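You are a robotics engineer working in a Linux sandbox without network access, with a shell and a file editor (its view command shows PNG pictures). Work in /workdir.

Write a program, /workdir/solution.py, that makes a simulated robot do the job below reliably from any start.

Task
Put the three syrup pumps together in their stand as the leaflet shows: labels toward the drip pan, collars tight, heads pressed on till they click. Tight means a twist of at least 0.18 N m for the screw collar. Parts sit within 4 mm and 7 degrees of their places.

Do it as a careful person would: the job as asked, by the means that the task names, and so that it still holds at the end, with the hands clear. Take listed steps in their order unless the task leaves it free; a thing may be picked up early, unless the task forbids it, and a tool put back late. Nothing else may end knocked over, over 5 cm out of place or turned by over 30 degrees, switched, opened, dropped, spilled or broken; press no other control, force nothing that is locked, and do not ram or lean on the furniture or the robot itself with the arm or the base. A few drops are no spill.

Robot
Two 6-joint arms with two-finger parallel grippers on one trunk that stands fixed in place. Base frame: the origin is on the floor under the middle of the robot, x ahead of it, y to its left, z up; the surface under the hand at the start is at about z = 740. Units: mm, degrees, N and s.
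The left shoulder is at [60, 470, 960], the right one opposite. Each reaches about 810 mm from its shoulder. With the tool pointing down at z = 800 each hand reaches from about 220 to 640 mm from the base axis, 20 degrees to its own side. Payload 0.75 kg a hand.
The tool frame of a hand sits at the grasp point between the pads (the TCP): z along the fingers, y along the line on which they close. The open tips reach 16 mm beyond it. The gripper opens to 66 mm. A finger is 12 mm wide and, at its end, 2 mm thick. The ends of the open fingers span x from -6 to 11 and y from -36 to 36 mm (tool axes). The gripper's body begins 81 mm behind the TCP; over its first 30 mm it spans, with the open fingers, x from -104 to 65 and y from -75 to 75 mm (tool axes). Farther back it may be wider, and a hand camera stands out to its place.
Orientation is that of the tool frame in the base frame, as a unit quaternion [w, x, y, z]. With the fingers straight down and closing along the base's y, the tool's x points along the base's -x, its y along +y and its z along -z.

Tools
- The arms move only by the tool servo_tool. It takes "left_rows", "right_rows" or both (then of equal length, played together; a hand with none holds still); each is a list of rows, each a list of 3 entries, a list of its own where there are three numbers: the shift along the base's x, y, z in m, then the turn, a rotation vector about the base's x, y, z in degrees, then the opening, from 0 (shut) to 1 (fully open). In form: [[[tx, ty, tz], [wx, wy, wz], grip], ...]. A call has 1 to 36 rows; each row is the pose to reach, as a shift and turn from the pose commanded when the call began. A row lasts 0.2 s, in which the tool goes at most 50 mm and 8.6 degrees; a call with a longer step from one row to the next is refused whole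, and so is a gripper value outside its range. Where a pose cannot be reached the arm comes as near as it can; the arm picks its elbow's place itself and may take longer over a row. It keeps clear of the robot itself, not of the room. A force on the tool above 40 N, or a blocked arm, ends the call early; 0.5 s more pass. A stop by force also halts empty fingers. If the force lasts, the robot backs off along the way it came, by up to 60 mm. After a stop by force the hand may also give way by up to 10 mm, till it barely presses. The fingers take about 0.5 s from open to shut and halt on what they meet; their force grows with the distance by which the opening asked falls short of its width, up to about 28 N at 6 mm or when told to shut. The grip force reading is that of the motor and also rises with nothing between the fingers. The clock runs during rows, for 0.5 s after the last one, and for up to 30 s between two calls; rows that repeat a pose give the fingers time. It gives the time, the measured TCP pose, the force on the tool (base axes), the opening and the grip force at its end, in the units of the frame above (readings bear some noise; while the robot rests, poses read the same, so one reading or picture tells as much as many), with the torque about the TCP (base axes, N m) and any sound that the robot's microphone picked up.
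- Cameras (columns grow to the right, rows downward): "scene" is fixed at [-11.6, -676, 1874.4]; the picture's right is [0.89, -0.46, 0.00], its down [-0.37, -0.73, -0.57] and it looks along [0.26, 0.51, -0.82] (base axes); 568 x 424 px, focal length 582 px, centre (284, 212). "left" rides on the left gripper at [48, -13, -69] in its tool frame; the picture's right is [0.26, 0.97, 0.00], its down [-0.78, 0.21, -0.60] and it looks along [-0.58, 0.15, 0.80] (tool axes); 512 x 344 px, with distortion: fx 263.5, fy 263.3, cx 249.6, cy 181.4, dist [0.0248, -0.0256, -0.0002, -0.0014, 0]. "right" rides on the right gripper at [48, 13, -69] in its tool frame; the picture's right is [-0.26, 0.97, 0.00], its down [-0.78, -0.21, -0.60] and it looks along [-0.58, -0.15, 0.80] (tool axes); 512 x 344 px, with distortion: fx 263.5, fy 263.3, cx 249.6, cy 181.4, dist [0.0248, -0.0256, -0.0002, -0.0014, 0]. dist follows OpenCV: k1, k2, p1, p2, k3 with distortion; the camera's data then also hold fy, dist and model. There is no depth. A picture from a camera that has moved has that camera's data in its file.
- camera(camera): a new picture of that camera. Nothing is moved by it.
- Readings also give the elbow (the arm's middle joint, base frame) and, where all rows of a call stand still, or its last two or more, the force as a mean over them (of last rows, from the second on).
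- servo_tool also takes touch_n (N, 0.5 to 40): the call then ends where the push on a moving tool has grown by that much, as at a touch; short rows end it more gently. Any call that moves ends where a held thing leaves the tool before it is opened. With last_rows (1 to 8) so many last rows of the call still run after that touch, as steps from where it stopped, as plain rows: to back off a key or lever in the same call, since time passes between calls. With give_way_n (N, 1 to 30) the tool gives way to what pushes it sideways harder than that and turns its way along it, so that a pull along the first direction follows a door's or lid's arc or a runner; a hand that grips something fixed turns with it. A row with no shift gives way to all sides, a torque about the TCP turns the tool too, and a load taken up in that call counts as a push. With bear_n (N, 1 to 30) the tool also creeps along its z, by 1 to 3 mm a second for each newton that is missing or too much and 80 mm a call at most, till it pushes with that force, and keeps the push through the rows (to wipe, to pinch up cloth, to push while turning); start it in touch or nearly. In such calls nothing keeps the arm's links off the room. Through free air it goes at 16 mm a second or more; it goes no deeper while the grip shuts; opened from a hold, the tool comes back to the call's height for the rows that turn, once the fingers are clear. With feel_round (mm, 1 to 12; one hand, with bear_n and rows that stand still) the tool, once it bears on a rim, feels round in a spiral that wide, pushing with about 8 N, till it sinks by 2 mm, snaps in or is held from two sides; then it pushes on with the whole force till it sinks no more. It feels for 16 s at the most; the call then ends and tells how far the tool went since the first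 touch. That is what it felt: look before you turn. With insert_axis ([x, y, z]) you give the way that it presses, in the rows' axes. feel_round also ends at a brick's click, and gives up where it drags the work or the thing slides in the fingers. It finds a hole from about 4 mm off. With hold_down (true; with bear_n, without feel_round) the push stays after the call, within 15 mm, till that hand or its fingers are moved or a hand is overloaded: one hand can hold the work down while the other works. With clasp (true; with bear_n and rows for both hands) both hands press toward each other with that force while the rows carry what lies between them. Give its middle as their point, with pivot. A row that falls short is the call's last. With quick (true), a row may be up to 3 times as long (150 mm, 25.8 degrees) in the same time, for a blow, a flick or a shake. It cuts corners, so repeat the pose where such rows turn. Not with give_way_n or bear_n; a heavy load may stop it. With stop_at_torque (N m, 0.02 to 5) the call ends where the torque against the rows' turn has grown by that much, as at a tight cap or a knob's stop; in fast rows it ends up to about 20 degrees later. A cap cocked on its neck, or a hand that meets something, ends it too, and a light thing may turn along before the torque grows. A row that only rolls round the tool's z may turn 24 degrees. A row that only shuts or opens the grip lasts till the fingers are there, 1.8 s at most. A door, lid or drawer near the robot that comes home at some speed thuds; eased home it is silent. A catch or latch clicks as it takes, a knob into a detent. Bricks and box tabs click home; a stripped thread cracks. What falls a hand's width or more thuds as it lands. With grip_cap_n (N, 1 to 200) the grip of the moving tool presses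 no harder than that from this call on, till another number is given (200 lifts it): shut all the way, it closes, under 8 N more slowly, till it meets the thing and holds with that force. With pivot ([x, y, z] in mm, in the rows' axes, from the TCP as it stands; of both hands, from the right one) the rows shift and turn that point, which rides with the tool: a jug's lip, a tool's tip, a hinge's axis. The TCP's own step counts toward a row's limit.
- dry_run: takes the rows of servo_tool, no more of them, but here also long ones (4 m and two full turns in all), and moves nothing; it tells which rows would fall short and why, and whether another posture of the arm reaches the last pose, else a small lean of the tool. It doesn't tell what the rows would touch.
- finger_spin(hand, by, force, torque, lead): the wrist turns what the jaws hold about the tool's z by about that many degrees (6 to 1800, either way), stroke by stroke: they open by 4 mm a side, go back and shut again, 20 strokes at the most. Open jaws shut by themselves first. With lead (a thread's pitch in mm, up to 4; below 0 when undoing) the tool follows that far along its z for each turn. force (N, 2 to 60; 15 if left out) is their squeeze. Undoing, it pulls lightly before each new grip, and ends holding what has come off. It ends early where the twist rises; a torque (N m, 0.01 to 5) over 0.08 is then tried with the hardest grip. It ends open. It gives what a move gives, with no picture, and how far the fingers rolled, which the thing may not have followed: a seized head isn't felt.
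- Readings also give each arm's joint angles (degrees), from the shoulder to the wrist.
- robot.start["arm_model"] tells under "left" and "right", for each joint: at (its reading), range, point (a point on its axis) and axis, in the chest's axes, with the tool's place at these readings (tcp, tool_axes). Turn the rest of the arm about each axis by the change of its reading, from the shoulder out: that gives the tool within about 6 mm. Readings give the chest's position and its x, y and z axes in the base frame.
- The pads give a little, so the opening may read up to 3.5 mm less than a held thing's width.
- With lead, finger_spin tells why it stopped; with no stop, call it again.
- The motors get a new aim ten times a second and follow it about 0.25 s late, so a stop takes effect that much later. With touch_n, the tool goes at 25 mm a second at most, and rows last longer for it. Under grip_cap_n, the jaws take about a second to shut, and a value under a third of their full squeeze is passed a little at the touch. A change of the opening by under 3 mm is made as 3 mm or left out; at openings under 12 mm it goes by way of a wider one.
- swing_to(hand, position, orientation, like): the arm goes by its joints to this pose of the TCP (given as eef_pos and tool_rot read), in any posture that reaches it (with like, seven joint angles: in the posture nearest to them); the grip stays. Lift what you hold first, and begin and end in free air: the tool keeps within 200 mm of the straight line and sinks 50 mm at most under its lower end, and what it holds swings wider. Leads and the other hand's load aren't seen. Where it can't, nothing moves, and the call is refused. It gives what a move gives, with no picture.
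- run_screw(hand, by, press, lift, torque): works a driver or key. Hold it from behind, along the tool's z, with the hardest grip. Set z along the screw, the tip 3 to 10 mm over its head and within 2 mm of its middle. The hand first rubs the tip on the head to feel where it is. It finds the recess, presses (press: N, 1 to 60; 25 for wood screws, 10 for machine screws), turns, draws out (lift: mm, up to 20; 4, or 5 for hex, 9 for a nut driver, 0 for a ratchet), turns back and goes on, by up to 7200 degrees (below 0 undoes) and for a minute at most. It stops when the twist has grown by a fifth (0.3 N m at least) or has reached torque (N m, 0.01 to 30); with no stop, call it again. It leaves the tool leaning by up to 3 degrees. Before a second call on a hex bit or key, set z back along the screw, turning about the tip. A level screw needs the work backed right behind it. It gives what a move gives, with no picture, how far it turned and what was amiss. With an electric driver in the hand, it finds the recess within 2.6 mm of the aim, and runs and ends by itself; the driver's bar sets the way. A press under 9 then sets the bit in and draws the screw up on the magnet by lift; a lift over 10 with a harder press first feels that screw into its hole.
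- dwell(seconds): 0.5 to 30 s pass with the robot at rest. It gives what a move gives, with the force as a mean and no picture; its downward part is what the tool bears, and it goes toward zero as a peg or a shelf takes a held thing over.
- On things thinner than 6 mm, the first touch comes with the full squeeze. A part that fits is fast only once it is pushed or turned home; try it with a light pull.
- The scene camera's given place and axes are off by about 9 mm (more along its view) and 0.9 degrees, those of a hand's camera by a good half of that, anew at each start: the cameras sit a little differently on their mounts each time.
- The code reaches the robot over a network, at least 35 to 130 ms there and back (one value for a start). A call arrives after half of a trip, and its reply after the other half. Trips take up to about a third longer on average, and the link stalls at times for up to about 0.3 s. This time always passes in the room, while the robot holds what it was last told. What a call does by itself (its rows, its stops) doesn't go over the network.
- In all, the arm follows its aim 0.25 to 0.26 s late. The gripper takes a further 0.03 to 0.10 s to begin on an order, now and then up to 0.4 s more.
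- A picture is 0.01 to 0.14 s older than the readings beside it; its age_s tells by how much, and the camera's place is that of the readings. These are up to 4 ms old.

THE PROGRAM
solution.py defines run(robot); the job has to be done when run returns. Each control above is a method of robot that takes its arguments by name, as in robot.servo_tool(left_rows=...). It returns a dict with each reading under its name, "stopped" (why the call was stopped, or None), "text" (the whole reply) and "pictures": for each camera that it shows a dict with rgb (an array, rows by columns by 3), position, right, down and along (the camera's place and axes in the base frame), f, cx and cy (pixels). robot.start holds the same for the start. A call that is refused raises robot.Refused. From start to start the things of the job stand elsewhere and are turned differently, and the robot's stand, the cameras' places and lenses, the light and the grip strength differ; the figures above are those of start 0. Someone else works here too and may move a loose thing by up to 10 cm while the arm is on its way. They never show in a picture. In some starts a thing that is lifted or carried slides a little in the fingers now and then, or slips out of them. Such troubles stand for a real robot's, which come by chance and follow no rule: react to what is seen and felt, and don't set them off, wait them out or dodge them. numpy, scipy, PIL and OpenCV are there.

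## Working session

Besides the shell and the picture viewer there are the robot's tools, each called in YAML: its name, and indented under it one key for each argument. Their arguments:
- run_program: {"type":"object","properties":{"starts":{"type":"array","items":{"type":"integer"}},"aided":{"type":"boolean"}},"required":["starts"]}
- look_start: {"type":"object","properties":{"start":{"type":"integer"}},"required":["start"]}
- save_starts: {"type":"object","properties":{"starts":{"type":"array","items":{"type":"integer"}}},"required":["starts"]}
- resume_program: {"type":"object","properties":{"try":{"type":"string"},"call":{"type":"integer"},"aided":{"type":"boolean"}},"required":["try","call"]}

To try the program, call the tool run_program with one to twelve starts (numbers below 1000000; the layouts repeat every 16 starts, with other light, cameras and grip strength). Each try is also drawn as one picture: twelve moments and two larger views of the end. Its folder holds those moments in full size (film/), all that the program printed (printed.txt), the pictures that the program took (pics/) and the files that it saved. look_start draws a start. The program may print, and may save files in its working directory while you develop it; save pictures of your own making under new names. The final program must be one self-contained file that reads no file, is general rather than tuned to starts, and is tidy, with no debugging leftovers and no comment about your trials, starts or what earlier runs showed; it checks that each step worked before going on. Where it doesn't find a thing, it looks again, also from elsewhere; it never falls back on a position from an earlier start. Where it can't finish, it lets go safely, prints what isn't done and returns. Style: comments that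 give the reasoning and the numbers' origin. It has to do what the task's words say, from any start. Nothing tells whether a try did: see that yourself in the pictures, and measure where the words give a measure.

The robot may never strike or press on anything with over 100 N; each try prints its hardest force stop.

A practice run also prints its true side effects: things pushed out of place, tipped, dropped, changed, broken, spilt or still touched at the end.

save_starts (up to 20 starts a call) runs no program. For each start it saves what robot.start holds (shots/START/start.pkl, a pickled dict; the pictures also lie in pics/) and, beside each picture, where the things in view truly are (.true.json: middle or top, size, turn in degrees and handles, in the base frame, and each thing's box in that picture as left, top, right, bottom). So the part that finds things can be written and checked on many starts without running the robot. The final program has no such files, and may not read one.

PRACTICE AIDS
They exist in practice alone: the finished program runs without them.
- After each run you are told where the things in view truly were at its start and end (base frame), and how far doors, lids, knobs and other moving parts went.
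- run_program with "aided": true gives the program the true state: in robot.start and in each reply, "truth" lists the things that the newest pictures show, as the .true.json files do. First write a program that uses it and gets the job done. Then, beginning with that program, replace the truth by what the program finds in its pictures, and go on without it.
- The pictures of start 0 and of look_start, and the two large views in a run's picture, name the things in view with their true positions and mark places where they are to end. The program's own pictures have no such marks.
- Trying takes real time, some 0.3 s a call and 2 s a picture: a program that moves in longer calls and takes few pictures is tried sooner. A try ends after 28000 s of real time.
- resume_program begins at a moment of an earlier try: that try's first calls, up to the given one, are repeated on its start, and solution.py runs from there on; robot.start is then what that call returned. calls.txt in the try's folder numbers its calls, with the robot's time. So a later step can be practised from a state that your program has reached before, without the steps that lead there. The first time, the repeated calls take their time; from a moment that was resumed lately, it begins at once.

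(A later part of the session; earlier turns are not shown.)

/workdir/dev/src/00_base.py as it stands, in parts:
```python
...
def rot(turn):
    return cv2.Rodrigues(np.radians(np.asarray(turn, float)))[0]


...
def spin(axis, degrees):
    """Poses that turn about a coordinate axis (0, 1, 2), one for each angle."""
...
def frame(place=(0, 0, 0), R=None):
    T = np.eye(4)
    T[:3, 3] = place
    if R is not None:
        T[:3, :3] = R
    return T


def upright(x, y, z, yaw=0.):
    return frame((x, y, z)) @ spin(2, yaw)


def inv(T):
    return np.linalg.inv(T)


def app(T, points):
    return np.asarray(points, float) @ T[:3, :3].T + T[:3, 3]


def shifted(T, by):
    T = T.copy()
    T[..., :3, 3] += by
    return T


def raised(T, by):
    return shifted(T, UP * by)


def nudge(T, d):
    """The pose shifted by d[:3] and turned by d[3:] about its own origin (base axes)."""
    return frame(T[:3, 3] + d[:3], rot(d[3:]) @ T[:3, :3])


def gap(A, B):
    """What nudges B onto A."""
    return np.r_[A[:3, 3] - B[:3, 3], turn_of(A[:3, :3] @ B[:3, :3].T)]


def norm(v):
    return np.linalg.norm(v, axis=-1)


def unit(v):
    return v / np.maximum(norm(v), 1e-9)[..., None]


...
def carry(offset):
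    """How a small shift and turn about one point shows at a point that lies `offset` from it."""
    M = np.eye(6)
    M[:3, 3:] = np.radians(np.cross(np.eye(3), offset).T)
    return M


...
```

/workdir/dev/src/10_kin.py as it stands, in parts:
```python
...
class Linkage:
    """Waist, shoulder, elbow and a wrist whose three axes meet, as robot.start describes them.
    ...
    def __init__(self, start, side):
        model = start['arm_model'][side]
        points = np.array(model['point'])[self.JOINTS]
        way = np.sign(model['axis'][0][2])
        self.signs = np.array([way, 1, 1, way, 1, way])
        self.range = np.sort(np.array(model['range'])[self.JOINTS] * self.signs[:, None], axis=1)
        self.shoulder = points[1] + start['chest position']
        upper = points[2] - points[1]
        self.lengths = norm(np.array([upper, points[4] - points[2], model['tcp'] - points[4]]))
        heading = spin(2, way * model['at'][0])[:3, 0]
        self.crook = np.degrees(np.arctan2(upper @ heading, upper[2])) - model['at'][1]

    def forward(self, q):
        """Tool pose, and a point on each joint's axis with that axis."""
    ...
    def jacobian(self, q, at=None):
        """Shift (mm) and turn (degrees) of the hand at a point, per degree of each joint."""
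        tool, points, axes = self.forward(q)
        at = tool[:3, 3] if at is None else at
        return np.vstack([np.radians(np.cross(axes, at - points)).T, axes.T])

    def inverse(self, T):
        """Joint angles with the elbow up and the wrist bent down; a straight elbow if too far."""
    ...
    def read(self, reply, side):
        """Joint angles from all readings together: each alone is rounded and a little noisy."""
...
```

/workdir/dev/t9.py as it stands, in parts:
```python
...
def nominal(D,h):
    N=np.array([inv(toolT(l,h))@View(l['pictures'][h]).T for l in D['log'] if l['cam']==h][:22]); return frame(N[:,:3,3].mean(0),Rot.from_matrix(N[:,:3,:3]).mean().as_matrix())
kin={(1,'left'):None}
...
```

```bash
cd /workdir; cat > dev/a_fric3.py <<'E'
import pickle
exec(open('dev/src/00_base.py').read()); exec(open('dev/src/10_kin.py').read())
np.set_printoptions(precision=2, suppress=True, linewidth=170)
for s in (0,1,6):
    D=pickle.load(open(f'runs/009_start{s}/fric.pkl','rb'))
    for h in D['out']:
        k=Linkage.__new__(Linkage); k.__dict__=D['K'][h]; O=D['out'][h]
        c=np.array([o[1] for o in O]); q=np.array([o[2] for o in O]); sg=np.sign(np.diff(c,axis=0,prepend=c[:1])); m=np.array([o[0] not in('wait','far') for o in O])
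        P=[k.forward(a) for a in q]; r=np.array([norm(p[1][4,:2]-k.shoulder[:2]) for p in P]); re=np.array([norm(p[1][4,:2]-p[1][2,:2]) for p in P]); out=[]
        for j in range(6):
            x=(r-450)/100
            A=np.c_[np.ones(len(O)),x,sg[:,j],sg[:,j]*x][m]; y=(c-q)[m,j]; w=np.linalg.lstsq(A,y,rcond=None)[0]; out.append(np.r_[w,np.std(y-A@w)])
        o=np.array(out); print(s,h.ljust(5),'f',o[:,2],'df',o[:,3],'db',o[:,1],'res',o[:,4])
E
python dev/a_fric3.py
```

```text
0 left  f [0.29 0.79 0.35 0.2  0.13 0.3 ] df [ 0.01  0.18 -0.11  0.01 -0.02 -0.01] db [ 0.04 -0.62  0.16 -0.09  0.11  0.2 ] res [0.11 0.19 0.3  0.32 0.25 0.37]
0 right f [0.24 0.73 0.31 0.2  0.06 0.31] df [-0.05  0.11 -0.01  0.07 -0.    0.  ] db [-0.04 -0.54  0.02  0.1   0.11 -0.2 ] res [0.1  0.17 0.24 0.17 0.19 0.22]
1 left  f [0.31 0.82 0.24 0.19 0.1  0.22] df [-0.02  0.2  -0.19  0.01 -0.01 -0.02] db [ 0.02 -0.67  0.33 -0.08  0.02  0.16] res [0.11 0.21 0.35 0.37 0.26 0.46]
1 right f [0.23 0.73 0.25 0.16 0.04 0.34] df [-0.05  0.16 -0.02  0.03  0.    0.03] db [-0.05 -0.49 -0.11  0.1   0.2  -0.2 ] res [0.1  0.19 0.21 0.16 0.19 0.2 ]
6 left  f [0.24 0.8  0.3  0.19 0.11 0.19] df [-0.04  0.19 -0.02  0.03 -0.02  0.02] db [ 0.06 -0.63  0.14 -0.1   0.08  0.19] res [0.11 0.21 0.35 0.34 0.27 0.41]
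6 right f [0.32 0.75 0.35 0.16 0.07 0.37] df [-0.04  0.12  0.06 -0.01 -0.12  0.1 ] db [-0.05 -0.61  0.12  0.14 -0.05 -0.26] res [0.12 0.22 0.26 0.15 0.21 0.21]
```

```bash
cd /workdir; cat > dev/src/20_shapes.py <<'E'


# --------------------------------------------------------------------------------------
# The parts: sizes in mm from close-up pictures, z from the foot, the front toward -y
# --------------------------------------------------------------------------------------
class Shape:
    """The edges that show in a picture, and the solids that hide things or stand in the way."""

    def __init__(self, step):
        self.step, self.rows, self.boxes, self.cylinders = step, [], [], []

    def edge(self, points, along, radius=0., out=(0, 0, 0), side=0):
        """A rounded edge is given by its core line, its radius and the way that it faces."""
        ones = np.ones((len(points), 1))
        self.rows.append(np.c_[points, along * ones, out * ones, ones * [radius, side, len(self.rows)]])

    def line(self, a, b, *rounding):
        a, b = np.array(a, float), np.array(b, float)
        n = max(2, int(norm(b - a) / self.step))
        self.edge(a + np.outer((np.arange(n) + .5) / n, b - a), unit(b - a), *rounding)

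    def rod(self, a, b, radius):
        for side in (-1, 1):
            self.line(a, b, radius, (0, 0, 0), side)

    def ring(self, r, z, rounded=0., up=1):
        n = max(6, int(2 * r / self.step))
        for third in range(3):
            R = spin(2, (np.arange(n) / n + third) * 120)[:, :3, :3]
            self.edge(R @ [r - rounded, 0, z - up * rounded], R[:, :, 1], rounded, R @ unit(np.array([1., 0, up])))

    def rectangle(self, a, b, z, x=0, y=0, cut=0):
        for g in (-1, 1):
            self.line((x - a + cut, y + g * b, z), (x + a - cut, y + g * b, z))
            self.line((x + g * a, y - b + cut, z), (x + g * a, y + b - cut, z))

    def solid(self, a, b, z0, z1, x=0, y=0):
        self.boxes.append([[x - a, y - b, z0], [x + a, y + b, z1]])

    def posts(self, a, b, z0, z1, x=0, y=0):
        for g, h in ((-1, -1), (-1, 1), (1, -1), (1, 1)):
            self.line((x + g * a, y + h * b, z0), (x + g * a, y + h * b, z1))

    def block(self, a, b, z0, z1, x=0, y=0):
        self.solid(a, b, z0, z1, x, y)
        self.posts(a, b, z0, z1, x, y)
        self.rectangle(a, b, z0, x, y)
        self.rectangle(a, b, z1, x, y)

    def walls(self, a, b, thick, z0, z1, x=0, y=0):
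        for g in (-1, 1):
            self.solid(thick / 2, b + thick, z0, z1, x + g * (a + thick / 2), y)
            self.solid(a + thick, thick / 2, z0, z1, x, y + g * (b + thick / 2))

    def column(self, r, z0, z1):
        self.cylinders.append((r, z0, z1))
        self.rod((0, 0, z0 + 1), (0, 0, z1 - 1), r)

    def done(self):
        self.rows = np.vstack(self.rows)
        self.boxes = np.array(self.boxes, float).reshape(-1, 2, 3)
        corners = np.vstack([self.boxes.reshape(-1, 3)] + [[[-r, -r, a], [r, r, b]] for r, a, b in self.cylinders])
        self.low, self.high = corners.min(0), corners.max(0)
        self.middle, self.reach = (self.low + self.high) / 2, norm(self.high - self.low) / 2
        return self

    def outline(self, eye):
        """Points on the edges that face the eye, their directions and the edge each belongs to."""
        core, along, out = self.rows[:, :3], self.rows[:, 3:6], self.rows[:, 6:9]
        radius, side, group = self.rows[:, 9:].T
        sight = eye - core
        sight -= along * (sight * along).sum(1)[:, None]
        lean = np.minimum(radius / norm(sight), 1)[:, None]
        across = np.cross(along, unit(sight))
        across *= np.where(side, side, np.sign((across * out).sum(1)))[:, None]
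        normal = lean * unit(sight) + np.sqrt(1 - lean ** 2) * across
        # A rounded edge is crisp where it is the silhouette; face on, only a tight one shows.
        rim = (side != 0) | ((normal * out).sum(1) > .7)
        points = core + radius[:, None] * np.where(rim[:, None], normal, out)
        keep = (rim | (radius < 2)) & ~self.hides(eye, points)
        return points[keep], along[keep], group[keep].astype(int)

    def hides(self, eye, points, grown=-.3):
        """Which points lie behind the solids, as the eye sees them."""
        length = norm(points - eye)
        ray = (points - eye) / length[:, None]
        ray[np.abs(ray) < 1e-9] = 1e-9
        a, b = (self.boxes[:, 0, None] - grown - eye) / ray, (self.boxes[:, 1, None] + grown - eye) / ray
        spans = list(zip(np.minimum(a, b).max(2), np.maximum(a, b).min(2)))
        for r, z0, z1 in self.cylinders:
            A, B = (ray[:, :2] ** 2).sum(1), ray[:, :2] @ eye[:2]
            half = np.sqrt(np.maximum(B * B - A * (eye[:2] @ eye[:2] - (r + grown) ** 2), 0))
            a, b = (z0 - grown - eye[2]) / ray[:, 2], (z1 + grown - eye[2]) / ray[:, 2]
            spans.append((np.maximum((-B - half) / A, np.minimum(a, b)), np.minimum((half - B) / A, np.maximum(a, b))))
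        return np.any([(near < far) & (near < length - 1.2) & (far > 0) for near, far in spans], axis=0)

    def distance(self, points):
        """From each point to the nearest solid; negative inside."""
        flat = norm(points[..., :2])
        overs = [np.maximum(low - points, points - high) for low, high in self.boxes]
        overs += [np.stack([flat - r, np.maximum(z0 - points[..., 2], points[..., 2] - z1)], -1)
                  for r, z0, z1 in self.cylinders]
        return np.min([norm(np.maximum(o, 0)) + np.minimum(o.max(-1), 0) for o in overs], axis=0)


TABLE, BOARD = 740., 750.       # heights of the table and of the work board on it
FLOOR, RIM = 8., 34.            # the stand's plate, and the top of its pockets
POCKETS = [(-78, 30), (0, 30), (78, 30)]
PAN_PLACE = (0, -33)
NECK, FLANGE = 90., 76.         # a pump hangs in the neck by the underside of its flange


def stand_shape():
    s = Shape(5.)
    s.block(120, 70, 0, FLOOR)
    for x, y in POCKETS:
        s.walls(26, 26, 6, FLOOR, RIM, x, y)
        s.rectangle(26, 26, RIM, x, y)
        s.rectangle(32, 32, RIM, x, y)
        s.posts(32, 32, FLOOR, RIM, x, y)
    s.walls(97.5, 27, 5, FLOOR, 11, *PAN_PLACE)
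    s.rectangle(97.5, 27, 11, *PAN_PLACE)
    s.rectangle(102.5, 32, 11, *PAN_PLACE)
    return s.done()


def bottle_shape():
    s = Shape(2.5)
    r, half, shoulder = 3.5, 25., 70.
    a = half - r
    s.solid(half - 1, half - 1, 1, shoulder - 1)
    for R in spin(2, [0, 90, 180, 270])[:, :3, :3]:
        s.line(R @ [a, a, r], R @ [a, a, shoulder - r], r, R @ [.707, .707, 0])
        s.line(R @ [a, -a, r], R @ [a, a, r], r, R @ [.707, 0, -.707])
        s.line(R @ [a, -a, shoulder - r], R @ [a, a, shoulder - r], r, R @ [.707, 0, .707])
    s.column(13.1, shoulder + 3, NECK)
    s.ring(13.1, NECK)
    s.ring(8.1, NECK)
    return s.done()


def pan_shape():
    s = Shape(4.)
    s.solid(95, 24, 0, 1)
    s.walls(93.5, 22.5, 1.5, 0, 20)
    s.rectangle(94.8, 23.6, 19.5, cut=4)
    s.rectangle(94.8, 23.6, 0, cut=4)
    return s.done()


def grate_shape():
    s = Shape(3.)
    s.solid(90, 20, 0, 11)
    s.posts(90, 20, 0, 11)
    s.rectangle(90, 20, 11)
    for y in (-20, 20):
        s.line((-90, y, 0), (90, y, 0))
    s.block(15, 5, 11, 28)
    return s.done()


def pump_shape():
    s = Shape(1.5)
    s.column(2.7, 0, 52)
    s.column(7.2, 60, FLANGE)
    s.cylinders.append((13, FLANGE, 78))
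    s.ring(13, FLANGE)
    s.ring(13, 78)
    s.column(6.7, 78, 91)
    s.column(3.5, 92, 108)
    s.ring(3.5, 108, 1.)
    return s.done()


def rack_shape():
    s = Shape(4.)
    s.block(85, 22, 76, 84)
    s.block(85, 30, 0, 4)
    for x in (-81, 81):
        s.solid(4, 22, 4, 76, x)
        s.posts(4, 22, 4, 76, x)
    return s.done()


def collar_shape():
    s = Shape(1.5)
    s.column(18, 0, 18)
    s.ring(18, 0)
    s.ring(18, 18)
    s.ring(7.5, 18)
    return s.done()


def head_shape():
    s = Shape(1.5)
    s.column(12.3, 0, 22)
    s.ring(12.3, 0, 1., -1)
    s.ring(12.3, 22, 1.)
    s.rod((0, -14, 17), (0, -44, 17), 2.9)
    s.solid(2, 20, 15, 19, 0, -32)
    return s.done()


def board_shape():
    s = Shape(10.)
    s.solid(150, 400, -10, 0)
    s.rectangle(150, 400, 0)
    return s.done()


SHAPES = {'stand': stand_shape(), 'bottle': bottle_shape(), 'pan': pan_shape(), 'grate': grate_shape(),
          'pump': pump_shape(), 'rack': rack_shape(), 'collar': collar_shape(), 'head': head_shape(),
          'board': board_shape()}

# The fingers in the tool frame: a wedge that thickens from its tip up.
TIP = 14.66
SECTIONS = np.array([   # height over the tip; x from, to; y from, to (outward from the pad)
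    [0, -1.8, 7.97, .05, 2.47],
    [20, -8.8, 12.1, 1.9, 10.9],
    [42, -16.6, 16.6, 4., 20.2],
    [64, -24.3, 24., 6., 26.],
    [80, -30., 28., 7.5, 36.]])


def finger_edges(width):
    """The three crisp edges of each finger, which tie the camera to the fingertips."""
    s = Shape(1.5)
    (_, back, front, inner, outer), (h, back2, front2, inner2, outer2) = SECTIONS[[0, 2]]
    for g in (-1, 1):
        def at(x, y, height):
            return x, g * (width / 2 + y), TIP - height
        s.line(at(back + 1, inner, 0), at(front - 1, inner, 0))
        s.line(at(front, outer, 0), at(front2, outer2, h))
        s.line(at(back, inner, 0), at(back2, inner2, h))
    s.solid(1, 1, -200, -199)
    return s.done()


def finger_sections(width):
    """Corners of the fingers' cross-sections: finger, section, corner, xyz."""
    return np.array([[[(x, g * (width / 2 + y), TIP - h) for x in (x0, x1) for y in (y0, y1)]
                      for h, x0, x1, y0, y1 in SECTIONS] for g in (-1, 1)])
E
cat > dev/src/30_view.py <<'E'


# --------------------------------------------------------------------------------------
# Fitting a shape to one picture
# --------------------------------------------------------------------------------------
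FAINT = .03     # a step of 3 % in brightness per pixel counts as half an edge; grain stays below


def edge_field(logged, faint=FAINT):
    """Edge strength (0 to 1) times cosine and sine of twice the edge's angle, for each pixel."""
    gx, gy = (cv2.Sobel(logged, cv2.CV_32F, *order, scale=1 / 8) for order in ((1, 0), (0, 1)))
    ones = np.ones((1, 3), np.float32)
    xx, yy, xy = (cv2.transform(product, ones) for product in (gx * gx, gy * gy, gx * gy))
    total = xx + yy + faint ** 2
    return cv2.merge([(xx - yy) / total, 2 * xy / total])


def doubled(normal):
    return np.c_[normal[:, 0] ** 2 - normal[:, 1] ** 2, 2 * normal[:, 0] * normal[:, 1]].astype(np.float32)


def pick(image, x, y):
    return cv2.remap(image, x.astype(np.float32), y.astype(np.float32), cv2.INTER_LINEAR,
                     borderMode=cv2.BORDER_REPLICATE)


def camera_pose(picture):
    axes = np.array([picture['right'], picture['down'], picture['along']]).T
    return frame(picture['position'], Rotation.from_matrix(axes).as_matrix())


class View:
    """One picture from a hand, with the joint angles and the opening at which it was taken."""

    def __init__(self, picture, side, q, width):
        self.side, self.q, self.width = side, q, width
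        self.K = np.array([[picture['f'], 0, picture['cx']], [0, picture.get('fy', picture['f']), picture['cy']],
                           [0, 0, 1]])
        self.rgb = cv2.undistort(picture['rgb'], self.K, np.array(picture.get('dist', np.zeros(5)), float))
        # In logarithms an edge counts by its contrast, whatever the light; 40 keeps dark grain small.
        self.logged = np.log(cv2.GaussianBlur(self.rgb.astype(np.float32), (0, 0), .6) + 40)
        self.field = None
        self.mask()

    def mask(self, mount=None):
        """Leave out the picture's border and, given the camera's pose on the hand, the fingers."""
        self.free = np.zeros(self.rgb.shape[:2], np.uint8)
        self.free[5:-5, 5:-5] = 1
        for finger in [] if mount is None else finger_sections(self.width):
            for pair in zip(finger, finger[1:]):
                hull = cv2.convexHull(np.round(self.project(mount, np.vstack(pair))).astype(np.int32))
                cv2.fillConvexPoly(self.free, hull, 0)
                cv2.polylines(self.free, [hull], True, 0, 8)

    def project(self, camera, points):
        p = (points - camera[:3, 3]) @ camera[:3, :3]
        return p[:, :2] / np.maximum(p[:, 2:], 5) * np.diag(self.K)[:2] + self.K[:2, 2]

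    def shows(self, camera, points):
        u, v = np.clip(np.round(self.project(camera, points)), 0, np.array(self.free.shape[::-1]) - 1).astype(int).T
        return (self.free[v, u] > 0) & ((points - camera[:3, 3]) @ camera[:3, 2] > 20)

    def unhidden(self, camera, points, others):
        seen = self.shows(camera, points)
        for shape, pose in others:
            back = inv(pose)
            if seen.any():
                seen[seen] = ~shape.hides(app(back, camera[:3, 3]), app(back, points[seen]), grown=.7)
        return seen

    def colours(self, camera, points):
        u = self.project(camera, points)
        return pick(self.rgb, u[:, :1], u[:, 1:])[:, 0].astype(float)

    def steps(self, u, normal, span):
        """Offset along the normal, and strength, of the likeliest edge near each point."""
        reach = int(2 * span + 2)
        k = np.arange(-reach - 1, reach + 1.1, .5)
        lines = u[:, None] + normal[:, None] * k[:, None]
        aside = (normal[:, ::-1] * [1.5, -1.5])[:, None]
        profile = sum(pick(self.logged, *np.moveaxis(lines + g * aside, -1, 0)) for g in (-1, 0, 1)) / 3
        slope = norm(profile[:, 3:] - profile[:, :-3]) / 1.5
        before, at, after = slope[:, :-2], slope[:, 1:-1], slope[:, 2:]
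        offset = k[2:-3] + .25 + .25 * np.clip((after - before) / np.maximum(2 * at - after - before, 1e-6), -1, 1)
        strength = ((at >= before) & (at > after)) * at ** 2 / (at ** 2 + FAINT ** 2)
        best = np.arange(len(u)), (strength / (1 + (offset / span) ** 2)).argmax(1)
        return offset[best], strength[best]


class Fit:
    """Where a shape lies in a view, given a guess of its pose and that guess's covariance.

    `move` nudges the guess onto the picture; `weight` and `pull` are the picture's own part
    of the normal equations; `share` of the `count` visible edge points lie on an edge.
    """

    def __init__(self, view, camera, shape, pose, cover, others=()):
        self.view, self.camera, self.shape, self.pose, self.others = view, camera, shape, pose, others
        self.move, self.share, self.count = np.zeros(6), 0., 0
        if not self.choose():
            return
        doubt = np.sqrt(np.einsum('nai,ij,naj->', self.motion, cover, self.motion) / self.count)
        if doubt > 2.5:
            self.search(cover, doubt)
        stiff = np.linalg.inv(cover)
        for span, anew in ((3., doubt > 2.5), (2., False), (1.4, doubt > 1), (1., False), (.8, False)):
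            if anew and not self.choose():
                return
            self.align(stiff, span)

    def choose(self):
        """Take up to 300 of the edge points that can be seen at the present pose."""
        pose = nudge(self.pose, self.move)
        points, along, group = self.shape.outline(app(inv(pose), self.camera[:3, 3]))
        seen = np.flatnonzero(self.view.unhidden(self.camera, app(pose, points), self.others))
        self.seen = len(seen) / max(len(points), 1)
        seen = seen[::len(seen) // 300 + 1]
        self.points, self.along, self.group, self.count = points[seen], along[seen], group[seen], len(seen)
        if self.count < 15:
            self.count = 0
            return False
        self.place()
        return True

    def place(self):
        """Where the points fall in the picture, and how they move there with the pose."""
        pose = nudge(self.pose, self.move)
        world = app(pose, self.points)
        self.u = self.view.project(self.camera, world)
        tangent = unit(self.view.project(self.camera, app(pose, self.points + .2 * self.along)) - self.u)
        self.normal = tangent[:, ::-1] * [1, -1]
        R = self.camera[:3, :3]
        p = (world - self.camera[:3, 3]) @ R
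        self.scale = self.view.K[0, 0] / p[:, 2]
        slide = (R.T[:2] - (p[:, :2] / p[:, 2:])[..., None] * R[:, 2]) * self.scale[:, None, None]
        self.motion = np.concatenate([slide, np.radians(np.cross((world - pose[:3, 3])[:, None], slide))], axis=2)

    def search(self, cover, doubt):
        """Try many poses on a blurred edge picture, then ever more finely round the best."""
        view = self.view
        if view.field is None:
            view.field = edge_field(view.logged) * view.free[..., None]
        rng = np.random.default_rng(0)
        root = np.linalg.cholesky(cover).T
        best, spread = np.zeros((1, 6)), 1.3
        while True:
            few = slice(None, None, self.count // 120 + 1)
            count = 3000 if doubt * spread > 8 else 600
            tries = best[rng.integers(len(best), size=count)] + spread * rng.standard_normal((count, 6))
            u = self.u[few] + ((tries @ root - self.move) @ self.motion[few].reshape(-1, 6).T).reshape(count, -1, 2)
            blur = np.clip(doubt * spread / 7, 1., 4.)
            found = pick(cv2.GaussianBlur(view.field, (0, 0), blur), u[..., 0], u[..., 1])
            score = (found * doubled(self.normal[few])).sum(2).mean(1) - .002 * (tries ** 2).sum(1)
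            best = tries[np.argsort(-score)[:12]]
            self.move = best[0] @ root
            self.place()
            if doubt * spread < 3:
                return
            spread /= 2.5

    def align(self, stiff, span):
        offset, strength = self.view.steps(self.u, self.normal, span)
        J = np.einsum('na,nai->ni', self.normal, self.motion)
        offset = offset + J @ self.move
        for _ in range(3):
            miss = offset - J @ self.move
            trust = strength / (1 + (miss / (.7 * span)) ** 2)
            # All points of one edge share its errors: 0.3 px in the picture, 0.12 mm in the model.
            company = np.bincount(self.group, trust)[self.group]
            w = trust / (.5 ** 2 + company * (.3 ** 2 + (.12 * self.scale) ** 2))
            self.weight, self.pull = J.T @ (J * w[:, None]), J.T @ (w * offset)
            self.move = np.linalg.solve(self.weight + stiff, self.pull)
        self.hit = strength * (np.abs(offset - J @ self.move) < .8 + .25 * self.scale)
        self.share = self.hit.mean()
        self.place()
E
cat > dev/src/40_world.py <<'E'


# --------------------------------------------------------------------------------------
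# What the program believes: the arms' reading errors and the pose of each thing
# --------------------------------------------------------------------------------------
class Thing:
    def __init__(self, kind, slot):
        self.kind = self.name = kind
        self.shape, self.slot = SHAPES[kind], slot
        self.pose = np.eye(4)       # in the base frame, or in the tool frame while it is held
        self.holder = None          # the side of the hand that holds it
        self.base = None            # the thing that it sits in or on


class Body:
    """One arm's geometry with the errors of its readings.

    The errors are an offset for each joint, a shift of the whole arm, the camera's shift and
    turn on its mount, and a small part of the joint offsets that wanders with the posture.
    """
    OFFSETS, SHIFT, MOUNT, WANDER = slice(0, 6), slice(6, 9), slice(9, 15), slice(15, 21)
    # The hand lies "mostly 2 to 6 degrees" off, most of it at the wrist; the camera is
    # off by some mm, more along its view, and by half a degree.
    DOUBT = np.array([1, 1.2, 1.5, 2.5, 2.5, 2.5, 5, 5, 6, 3.5, 3.5, 9, .5, .5, .5] + [.06] * 6)

    def __init__(self, start, side, slot):
        self.side, self.slot = side, slot
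        self.links = Linkage(start, side)
        self.errors = np.zeros(21)
        self.q = self.seen_at = self.links.read(start, side)
        self.nominal = inv(self.links.forward(self.q)[0]) @ camera_pose(start['pictures'][side])

    @property
    def offsets(self):
        return self.errors[self.OFFSETS] + self.errors[self.WANDER]

    @property
    def mount(self):
        d = self.errors[self.MOUNT]
        return self.nominal @ frame(d[:3], rot(d[3:]))

    def tool(self, q=None):
        """Where the tool truly is at these readings."""
        return shifted(self.links.forward((self.q if q is None else q) + self.offsets)[0], self.errors[self.SHIFT])

    def solve(self, T):
        """The readings at which the tool truly has this pose."""
        return self.links.inverse(shifted(T, -self.errors[self.SHIFT])) - self.offsets


class World:
    """A Kalman filter over both arms' errors and all things' poses, fed by the edges in pictures."""
    FOUND = .45     # the share of a thing's edges that must show for it to count as seen

    def __init__(self, start):
        self.bodies = {side: Body(start, side, slice(21 * i, 21 * i + 21)) for i, side in enumerate(('left', 'right'))}
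        self.things = []
        self.P = np.diag(np.tile(Body.DOUBT, 2) ** 2)

    def add(self, kind, pose, doubt):
        n = len(self.P)
        self.P = np.pad(self.P, (0, 6))
        thing = Thing(kind, slice(n, n + 6))
        self.things.append(thing)
        self.put(thing, pose, doubt)
        return thing

    def put(self, thing, pose, doubt, holder=None):
        """Start a thing afresh at a pose, with these standard deviations of shift and turn."""
        thing.pose, thing.holder = pose, holder
        self.P[thing.slot], self.P[:, thing.slot] = 0, 0
        self.P[thing.slot, thing.slot] = np.diag(np.square(doubt))

    def all(self, kind):
        return [thing for thing in self.things if thing.kind == kind]

    def where(self, thing):
        return self.bodies[thing.holder].tool() @ thing.pose if thing.holder else thing.pose

    def load_of(self, thing):
        """The thing and all that sits on it."""
        return [thing] + [t for other in self.things if other.base is thing for t in self.load_of(other)]

    def loosen(self, thing, doubt):
        """The thing may have moved by so much, and what sits on it along with it."""
        G = np.zeros((len(self.P), 6))
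        for other in self.load_of(thing):
            G[other.slot] = carry(other.pose[:3, 3] - thing.pose[:3, 3]) * doubt
        self.P += G @ G.T

    def hand_motion(self, body, q, at):
        """How the errors shift and turn the hand at a point."""
        H = np.zeros((6, len(self.P)))
        own = H[:, body.slot]
        own[:, body.OFFSETS] = own[:, body.WANDER] = body.links.jacobian(q + body.offsets, at - body.errors[body.SHIFT])
        own[:3, body.SHIFT] = np.eye(3)
        return H

    def mount_motion(self, body, camera, at):
        H = np.zeros((6, len(self.P)))
        H[:, body.slot][:, body.MOUNT] = carry(at - camera[:3, 3]) @ np.kron(np.eye(2), camera[:3, :3])
        return H

    def camera(self, view):
        body = self.bodies[view.side]
        return body.tool(view.q) @ body.mount

    def fit(self, view, shape, pose, doubt=np.zeros(6), thing=None):
        """Fit a shape at a pose: a known thing's, or a guess with its own doubt."""
        body, camera, at = self.bodies[view.side], self.camera(view), pose[:3, 3]
        H = -self.hand_motion(body, view.q, at) - self.mount_motion(body, camera, at)
        if thing and thing.holder:
            holder = self.bodies[thing.holder]
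            H += self.hand_motion(holder, holder.q, at)
            H[:, thing.slot] = np.kron(np.eye(2), holder.tool()[:3, :3])
        elif thing:
            H[:, thing.slot] = np.eye(6)
        cover = H @ self.P @ H.T + np.diag(np.square(doubt) + 1e-4)
        fit = Fit(view, camera, shape, pose, cover, self.in_front(camera, shape, pose, thing))
        fit.H = H
        return fit

    def in_front(self, camera, shape, pose, but=None):
        """The things that may hide some of a shape from a camera."""
        def cone(shape, pose):
            sight = app(pose, shape.middle) - camera[:3, 3]
            return unit(sight), np.arcsin(min(shape.reach / norm(sight), 1))
        axis, half = cone(shape, pose)
        others = [(t.shape, self.where(t)) for t in self.things if t is not but]
        return [other for other, (a, h) in zip(others, (cone(*o) for o in others))
                if np.arccos(np.clip(a @ axis, -1, 1)) < half + h]

    def update(self, H, weight, pull):
        PH = self.P @ H.T
        gain = PH @ np.linalg.inv(np.eye(len(H)) + weight @ H @ PH)
        change = gain @ pull
        self.P -= gain @ weight @ PH.T
        self.P = (self.P + self.P.T) / 2
        for body in self.bodies.values():
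            body.errors += change[body.slot]
        for thing in self.things:
            thing.pose = nudge(thing.pose, change[thing.slot])

    def pin(self, thing, pose, doubt):
        """Take it as known that the thing has this pose, to within these standard deviations."""
        weight = np.diag(1 / np.square(doubt))
        self.update(np.eye(len(self.P))[thing.slot], weight, weight @ gap(pose, thing.pose))

    def see_fingers(self, view):
        """The fingers' outline tells how the camera sits on the hand."""
        body = self.bodies[view.side]
        view.mask()
        H = -self.mount_motion(body, body.mount, np.zeros(3))
        fit = Fit(view, body.mount, finger_edges(view.width), np.eye(4), H @ self.P @ H.T + 1e-4 * np.eye(6))
        view.field = None
        if fit.share > .7:
            self.update(H, fit.weight, fit.pull)
        return fit.share

    def see(self, view):
        """Correct everything by one picture; gives the fit of each thing that it should show."""
        body = self.bodies[view.side]
        # The wandering part is forgotten over some 25 degrees of travel, and a little at each picture.
        keep = min(.97, np.exp(-norm(view.q - body.seen_at) / 25))
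        body.seen_at = view.q
        wander = np.arange(len(self.P))[body.slot][body.WANDER]
        body.errors[body.WANDER] *= keep
        self.P[wander] *= keep
        self.P[:, wander] *= keep
        self.P[wander, wander] += (1 - keep ** 2) * body.DOUBT[body.WANDER] ** 2
        view.mask(body.mount)
        fits = {}
        # Large things first: they steady the camera's pose for the small ones.
        for thing in sorted(self.things, key=lambda t: (t.kind == 'board', -t.shape.reach)):
            fit = self.fit(view, thing.shape, self.where(thing), thing=thing)
            if fit.count:
                fits[thing] = fit
                if fit.share > self.FOUND:
                    self.update(fit.H, fit.weight, fit.pull)
        return fits
E
cat > dev/lib.py <<'E'
import pickle,glob,sys,time,json
for f in sorted(glob.glob('/workdir/dev/src/[0-8]*.py')): exec(compile(open(f).read(),f,'exec'))
np.set_printoptions(precision=2, suppress=True, linewidth=170)
KIND={'pump stand':'stand','drip pan':'pan','drip grate':'grate','screw collar':'collar','pump head':'head','pump':'pump','pump drainer':'rack','maple work board':'board'}
def truth_items(L,st):
    th={}
    for l in [st]+L:
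        for t in l.get('truth',[]): th[t['name'],tuple(t['centre'])]=t
    out=[]
    for t in th.values():
        k='bottle' if 'bottle' in t['name'] else KIND.get(t['name'])
        if k is None or t.get('tilt',0)>3: continue
        T=upright(*t['centre'][:2],t['foot_top_z'][0],t['yaw'])
        if k=='head': T=T@frame((0,20,0))
        if k=='board': T=raised(T@spin(2,90),10)
        out.append((k,T))
    return out
def draw(world,view,fits,sc=2,gamma=.75,mask=True):
    im=cv2.resize((255*(view.rgb[:,:,::-1]/255.)**gamma).astype(np.uint8),None,fx=sc,fy=sc,interpolation=cv2.INTER_CUBIC)
    if mask:
        cs,_=cv2.findContours(cv2.resize(view.free,None,fx=sc,fy=sc,interpolation=cv2.INTER_NEAREST),cv2.RETR_LIST,cv2.CHAIN_APPROX_NONE); cv2.drawContours(im,cs,-1,(255,128,0),1)
    for f in fits:
        if f.count:
            for u,h in zip(f.u,f.hit): cv2.circle(im,tuple(int(round(x)) for x in (u+.5)*sc-.5),1,(0,200,0) if h>.4 else (0,0,255),-1 if sc>1.5 else 1)
    return np.ascontiguousarray(im[::-1,::-1])
def sheet(ims,cols=2,name='/workdir/dev/v.png'):
    ims=list(ims); cols=min(cols,len(ims))
    while len(ims)%cols: ims.append(np.zeros_like(ims[0]))
    cv2.imwrite(name,np.vstack([np.hstack(ims[i:i+cols]) for i in range(0,len(ims),cols)]))
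E
cat > dev/u1.py <<'E'
exec(open('/workdir/dev/lib.py').read())
s=sys.argv[1]
D=pickle.load(open(f'runs/{s}/log.pkl','rb')); L=D['log']; st=D['start']
print({t['name']:(t['centre'],t['size'],t['yaw'],t.get('tilt')) for l in L for t in l['truth'] if t['name'] not in KIND and 'bottle' not in t['name']})
w=World(st)
for k,T in truth_items(L,st): w.add(k,T,[.5,.5,.2,.05,.05,.5] if k not in('pump','collar') else [.5,.5,.2,.5,.5,.01])
V=[]
for h in('left','right'):
    b=w.bodies[h]
    Lh=[l for l in L if l['cam']==h][:22]
    vs=[View(l['pictures'][h],h,b.links.inverse(camera_pose(l['pictures'][h])@inv(b.nominal)),l[h+'_gripper_width']) for l in Lh]
    print([round(w.see_fingers(v),2) for v in vs[:3]],b.errors[9:15]); V+=vs
ims=[]
for i,v in enumerate(V):
    t=time.time(); f=w.see(v); print(i,round(time.time()-t,2),' '.join(f"{t.kind[:3]}{x.share:.2f}" for t,x in f.items()))
    if i in (1,5,23,30): ims.append(draw(w,v,f.values(),1.75))
for b in w.bodies.values(): print(b.errors)
sheet(ims)
E
python dev/u1.py 006_start6
```

```text
{}
[np.float32(1.0), np.float32(0.95), np.float32(0.92)] [-1.35 -2.59 -3.39  0.13 -0.13  0.26]
[np.float32(0.99), np.float32(0.96), np.float32(0.99)] [-2.36 -0.46 12.43 -0.12 -0.04  0.11]
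0 0.11 sta0.84 pan0.86 gra0.64 bot0.52 bot0.73 bot0.87 hea0.96 boa0.92
1 0.07 sta0.83 rac0.60 pan0.88 gra0.73 pum0.25 bot0.81 bot0.65 hea0.87 boa0.95
2 0.05 sta0.81 pan0.97 gra0.75 bot0.63 bot0.72 hea0.91 boa0.96
3 0.06 sta0.82 rac0.68 gra0.91 pum0.75 pum0.79 hea0.91 hea0.93 boa0.95
4 0.04 sta0.82 pan0.99 gra0.84 bot0.89 boa0.96
5 0.08 sta0.88 rac0.63 gra0.70 pum0.65 pum0.73 pum0.74 hea0.96 hea0.95 hea0.99 col0.71 col0.74 col0.78 boa0.92
6 0.07 sta0.88 rac0.68 pum0.65 pum0.73 pum0.71 hea0.94 col0.85 col0.90 col0.83 boa0.93
7 0.06 sta0.89 rac0.59 gra0.75 hea0.93 hea0.98 col0.82 col0.95 boa0.98
8 0.06 sta0.83 rac0.54 pum0.92 hea0.95 hea0.88 col0.83 col0.98 boa0.97
9 0.07 sta0.84 rac0.48 pan0.94 gra0.81 bot0.73 bot0.86 bot0.74 hea0.91 boa0.96
10 0.05 sta0.86 hea1.00 hea0.88 hea0.80 boa0.94
11 0.08 sta0.90 rac0.65 pum0.71 pum0.81 pum0.86 hea0.88 hea0.91 hea0.91 col0.80 col0.69 col0.76 boa0.94
12 0.08 sta0.89 rac0.66 gra0.72 pum0.78 pum0.95 pum0.92 hea0.90 hea0.85 hea0.94 col0.79 col0.68 col0.74 boa0.94
13 0.05 sta0.85 rac0.76 hea0.92 hea0.87 hea0.87 boa0.93
14 0.05 sta0.89 rac0.56 pum0.97 hea0.90 hea0.90 hea0.73 boa0.98
15 0.06 sta0.87 rac0.57 pum0.72 pum0.85 hea0.92 hea0.81 col0.75 col0.86 boa0.97
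16 0.05 sta0.82 pan0.93 gra0.78 bot0.70 bot0.87 bot0.80 boa0.95
17 0.05 sta0.85 rac0.68 gra0.92 pum0.74 hea0.92 hea0.90 boa0.97
18 0.08 sta0.86 rac0.62 pum0.70 pum0.88 pum0.73 hea0.94 hea0.90 hea0.96 col0.76 col0.81 col0.82 boa0.91
19 0.05 sta0.86 hea1.00 hea0.87 hea0.91 col0.73 col0.72 col0.89 boa0.95
20 0.06 sta0.88 rac0.85 pan0.96 gra0.79 bot0.68 bot0.89 bot0.80 hea0.91 col0.84 boa0.97
21 0.05 sta0.83 pan0.99 bot0.83 hea0.94 hea0.89 col0.98 boa0.98
22 0.14 sta0.82 rac0.89 pan0.96 gra0.85 pum0.88 bot0.83 hea0.88 col0.83 boa0.97
23 0.07 sta0.90 rac0.82 pan0.84 gra0.61 bot0.76 bot0.89 bot0.80 hea0.86 boa0.93
24 0.05 sta0.87 rac0.79 pum0.79 hea0.95 hea0.91 boa0.98
25 0.06 sta0.87 pan0.94 gra0.71 bot0.84 bot0.88 bot0.52 boa0.94
26 0.07 sta0.84 rac0.89 pum0.90 pum0.87 hea0.94 hea0.93 col0.81 col0.86 boa0.93
27 0.08 sta0.92 rac0.73 pan0.98 gra0.69 pum0.73 bot0.57 bot0.88 bot0.84 hea0.95 hea0.91 col0.66 boa0.94
28 0.06 sta0.86 pan0.98 gra0.72 bot0.68 bot0.91 bot0.85 hea0.85 boa0.95
29 0.06 sta0.84 rac0.60 pan0.97 gra0.89 bot0.73 bot0.60 bot0.83 hea0.92 boa0.96
30 0.07 sta0.89 rac0.73 pan0.95 pum0.70 hea0.94 hea0.91 col0.88 col0.89 col0.91 boa0.95
31 0.07 sta0.81 rac0.84 pum0.75 pum0.72 hea0.97 hea0.96 hea0.91 col0.78 col0.91 col0.78 boa0.95
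32 0.07 sta0.84 rac0.94 gra0.80 pum0.91 pum0.79 bot0.93 bot0.92 hea0.95 hea0.90 col0.81 col0.73 boa0.94
33 0.06 sta0.82 rac0.53 pan0.97 gra0.84 bot0.87 hea0.89 boa0.96
34 0.05 sta0.81 rac0.79 hea0.96 hea0.92 col0.84 col0.86 boa0.95
35 0.08 sta0.80 rac0.79 pan0.91 gra0.84 pum0.70 pum0.64 bot0.78 bot0.79 bot0.83 hea0.94 col0.72 col0.69 boa0.94
36 0.07 sta0.79 rac0.83 pum0.71 pum0.76 pum0.71 hea0.95 hea0.94 hea0.92 col0.91 col0.91 boa0.93
37 0.06 sta0.84 pan0.81 bot0.76 bot0.89 hea0.80 hea0.93 boa0.95
38 0.06 sta0.84 rac0.58 pan0.98 gra0.86 bot0.90 hea0.95 boa0.96
39 0.05 sta0.87 rac0.74 hea0.96 hea0.86 col0.82 col0.86 boa0.96
40 0.06 sta0.87 rac0.93 gra0.79 pum0.77 bot0.84 hea0.97 hea0.90 col0.86 col0.92 boa0.97
41 0.07 sta0.83 rac0.76 pan0.92 gra0.85 bot0.76 bot0.81 bot0.73 hea0.92 hea0.88 col0.69 boa0.88
42 0.06 sta0.93 pan0.96 gra0.86 bot0.73 bot0.88 bot0.79 hea0.92 boa0.95
43 0.06 sta0.84 pan0.86 gra0.64 bot0.75 bot0.87 bot0.68 boa0.91
[ 0.37  0.31  0.02 -0.47  1.   -0.56  2.    0.48  3.42 -1.65 -2.7  -3.62  0.05  0.03  0.25  0.02 -0.06 -0.01  0.02  0.03 -0.02]
[-0.76 -0.25  0.3   2.5  -1.29 -1.91 -4.37 -3.29  1.23 -2.89 -0.57 12.32 -0.26  0.31  0.2  -0.04 -0.03  0.01  0.01  0.04 -0.01]
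```

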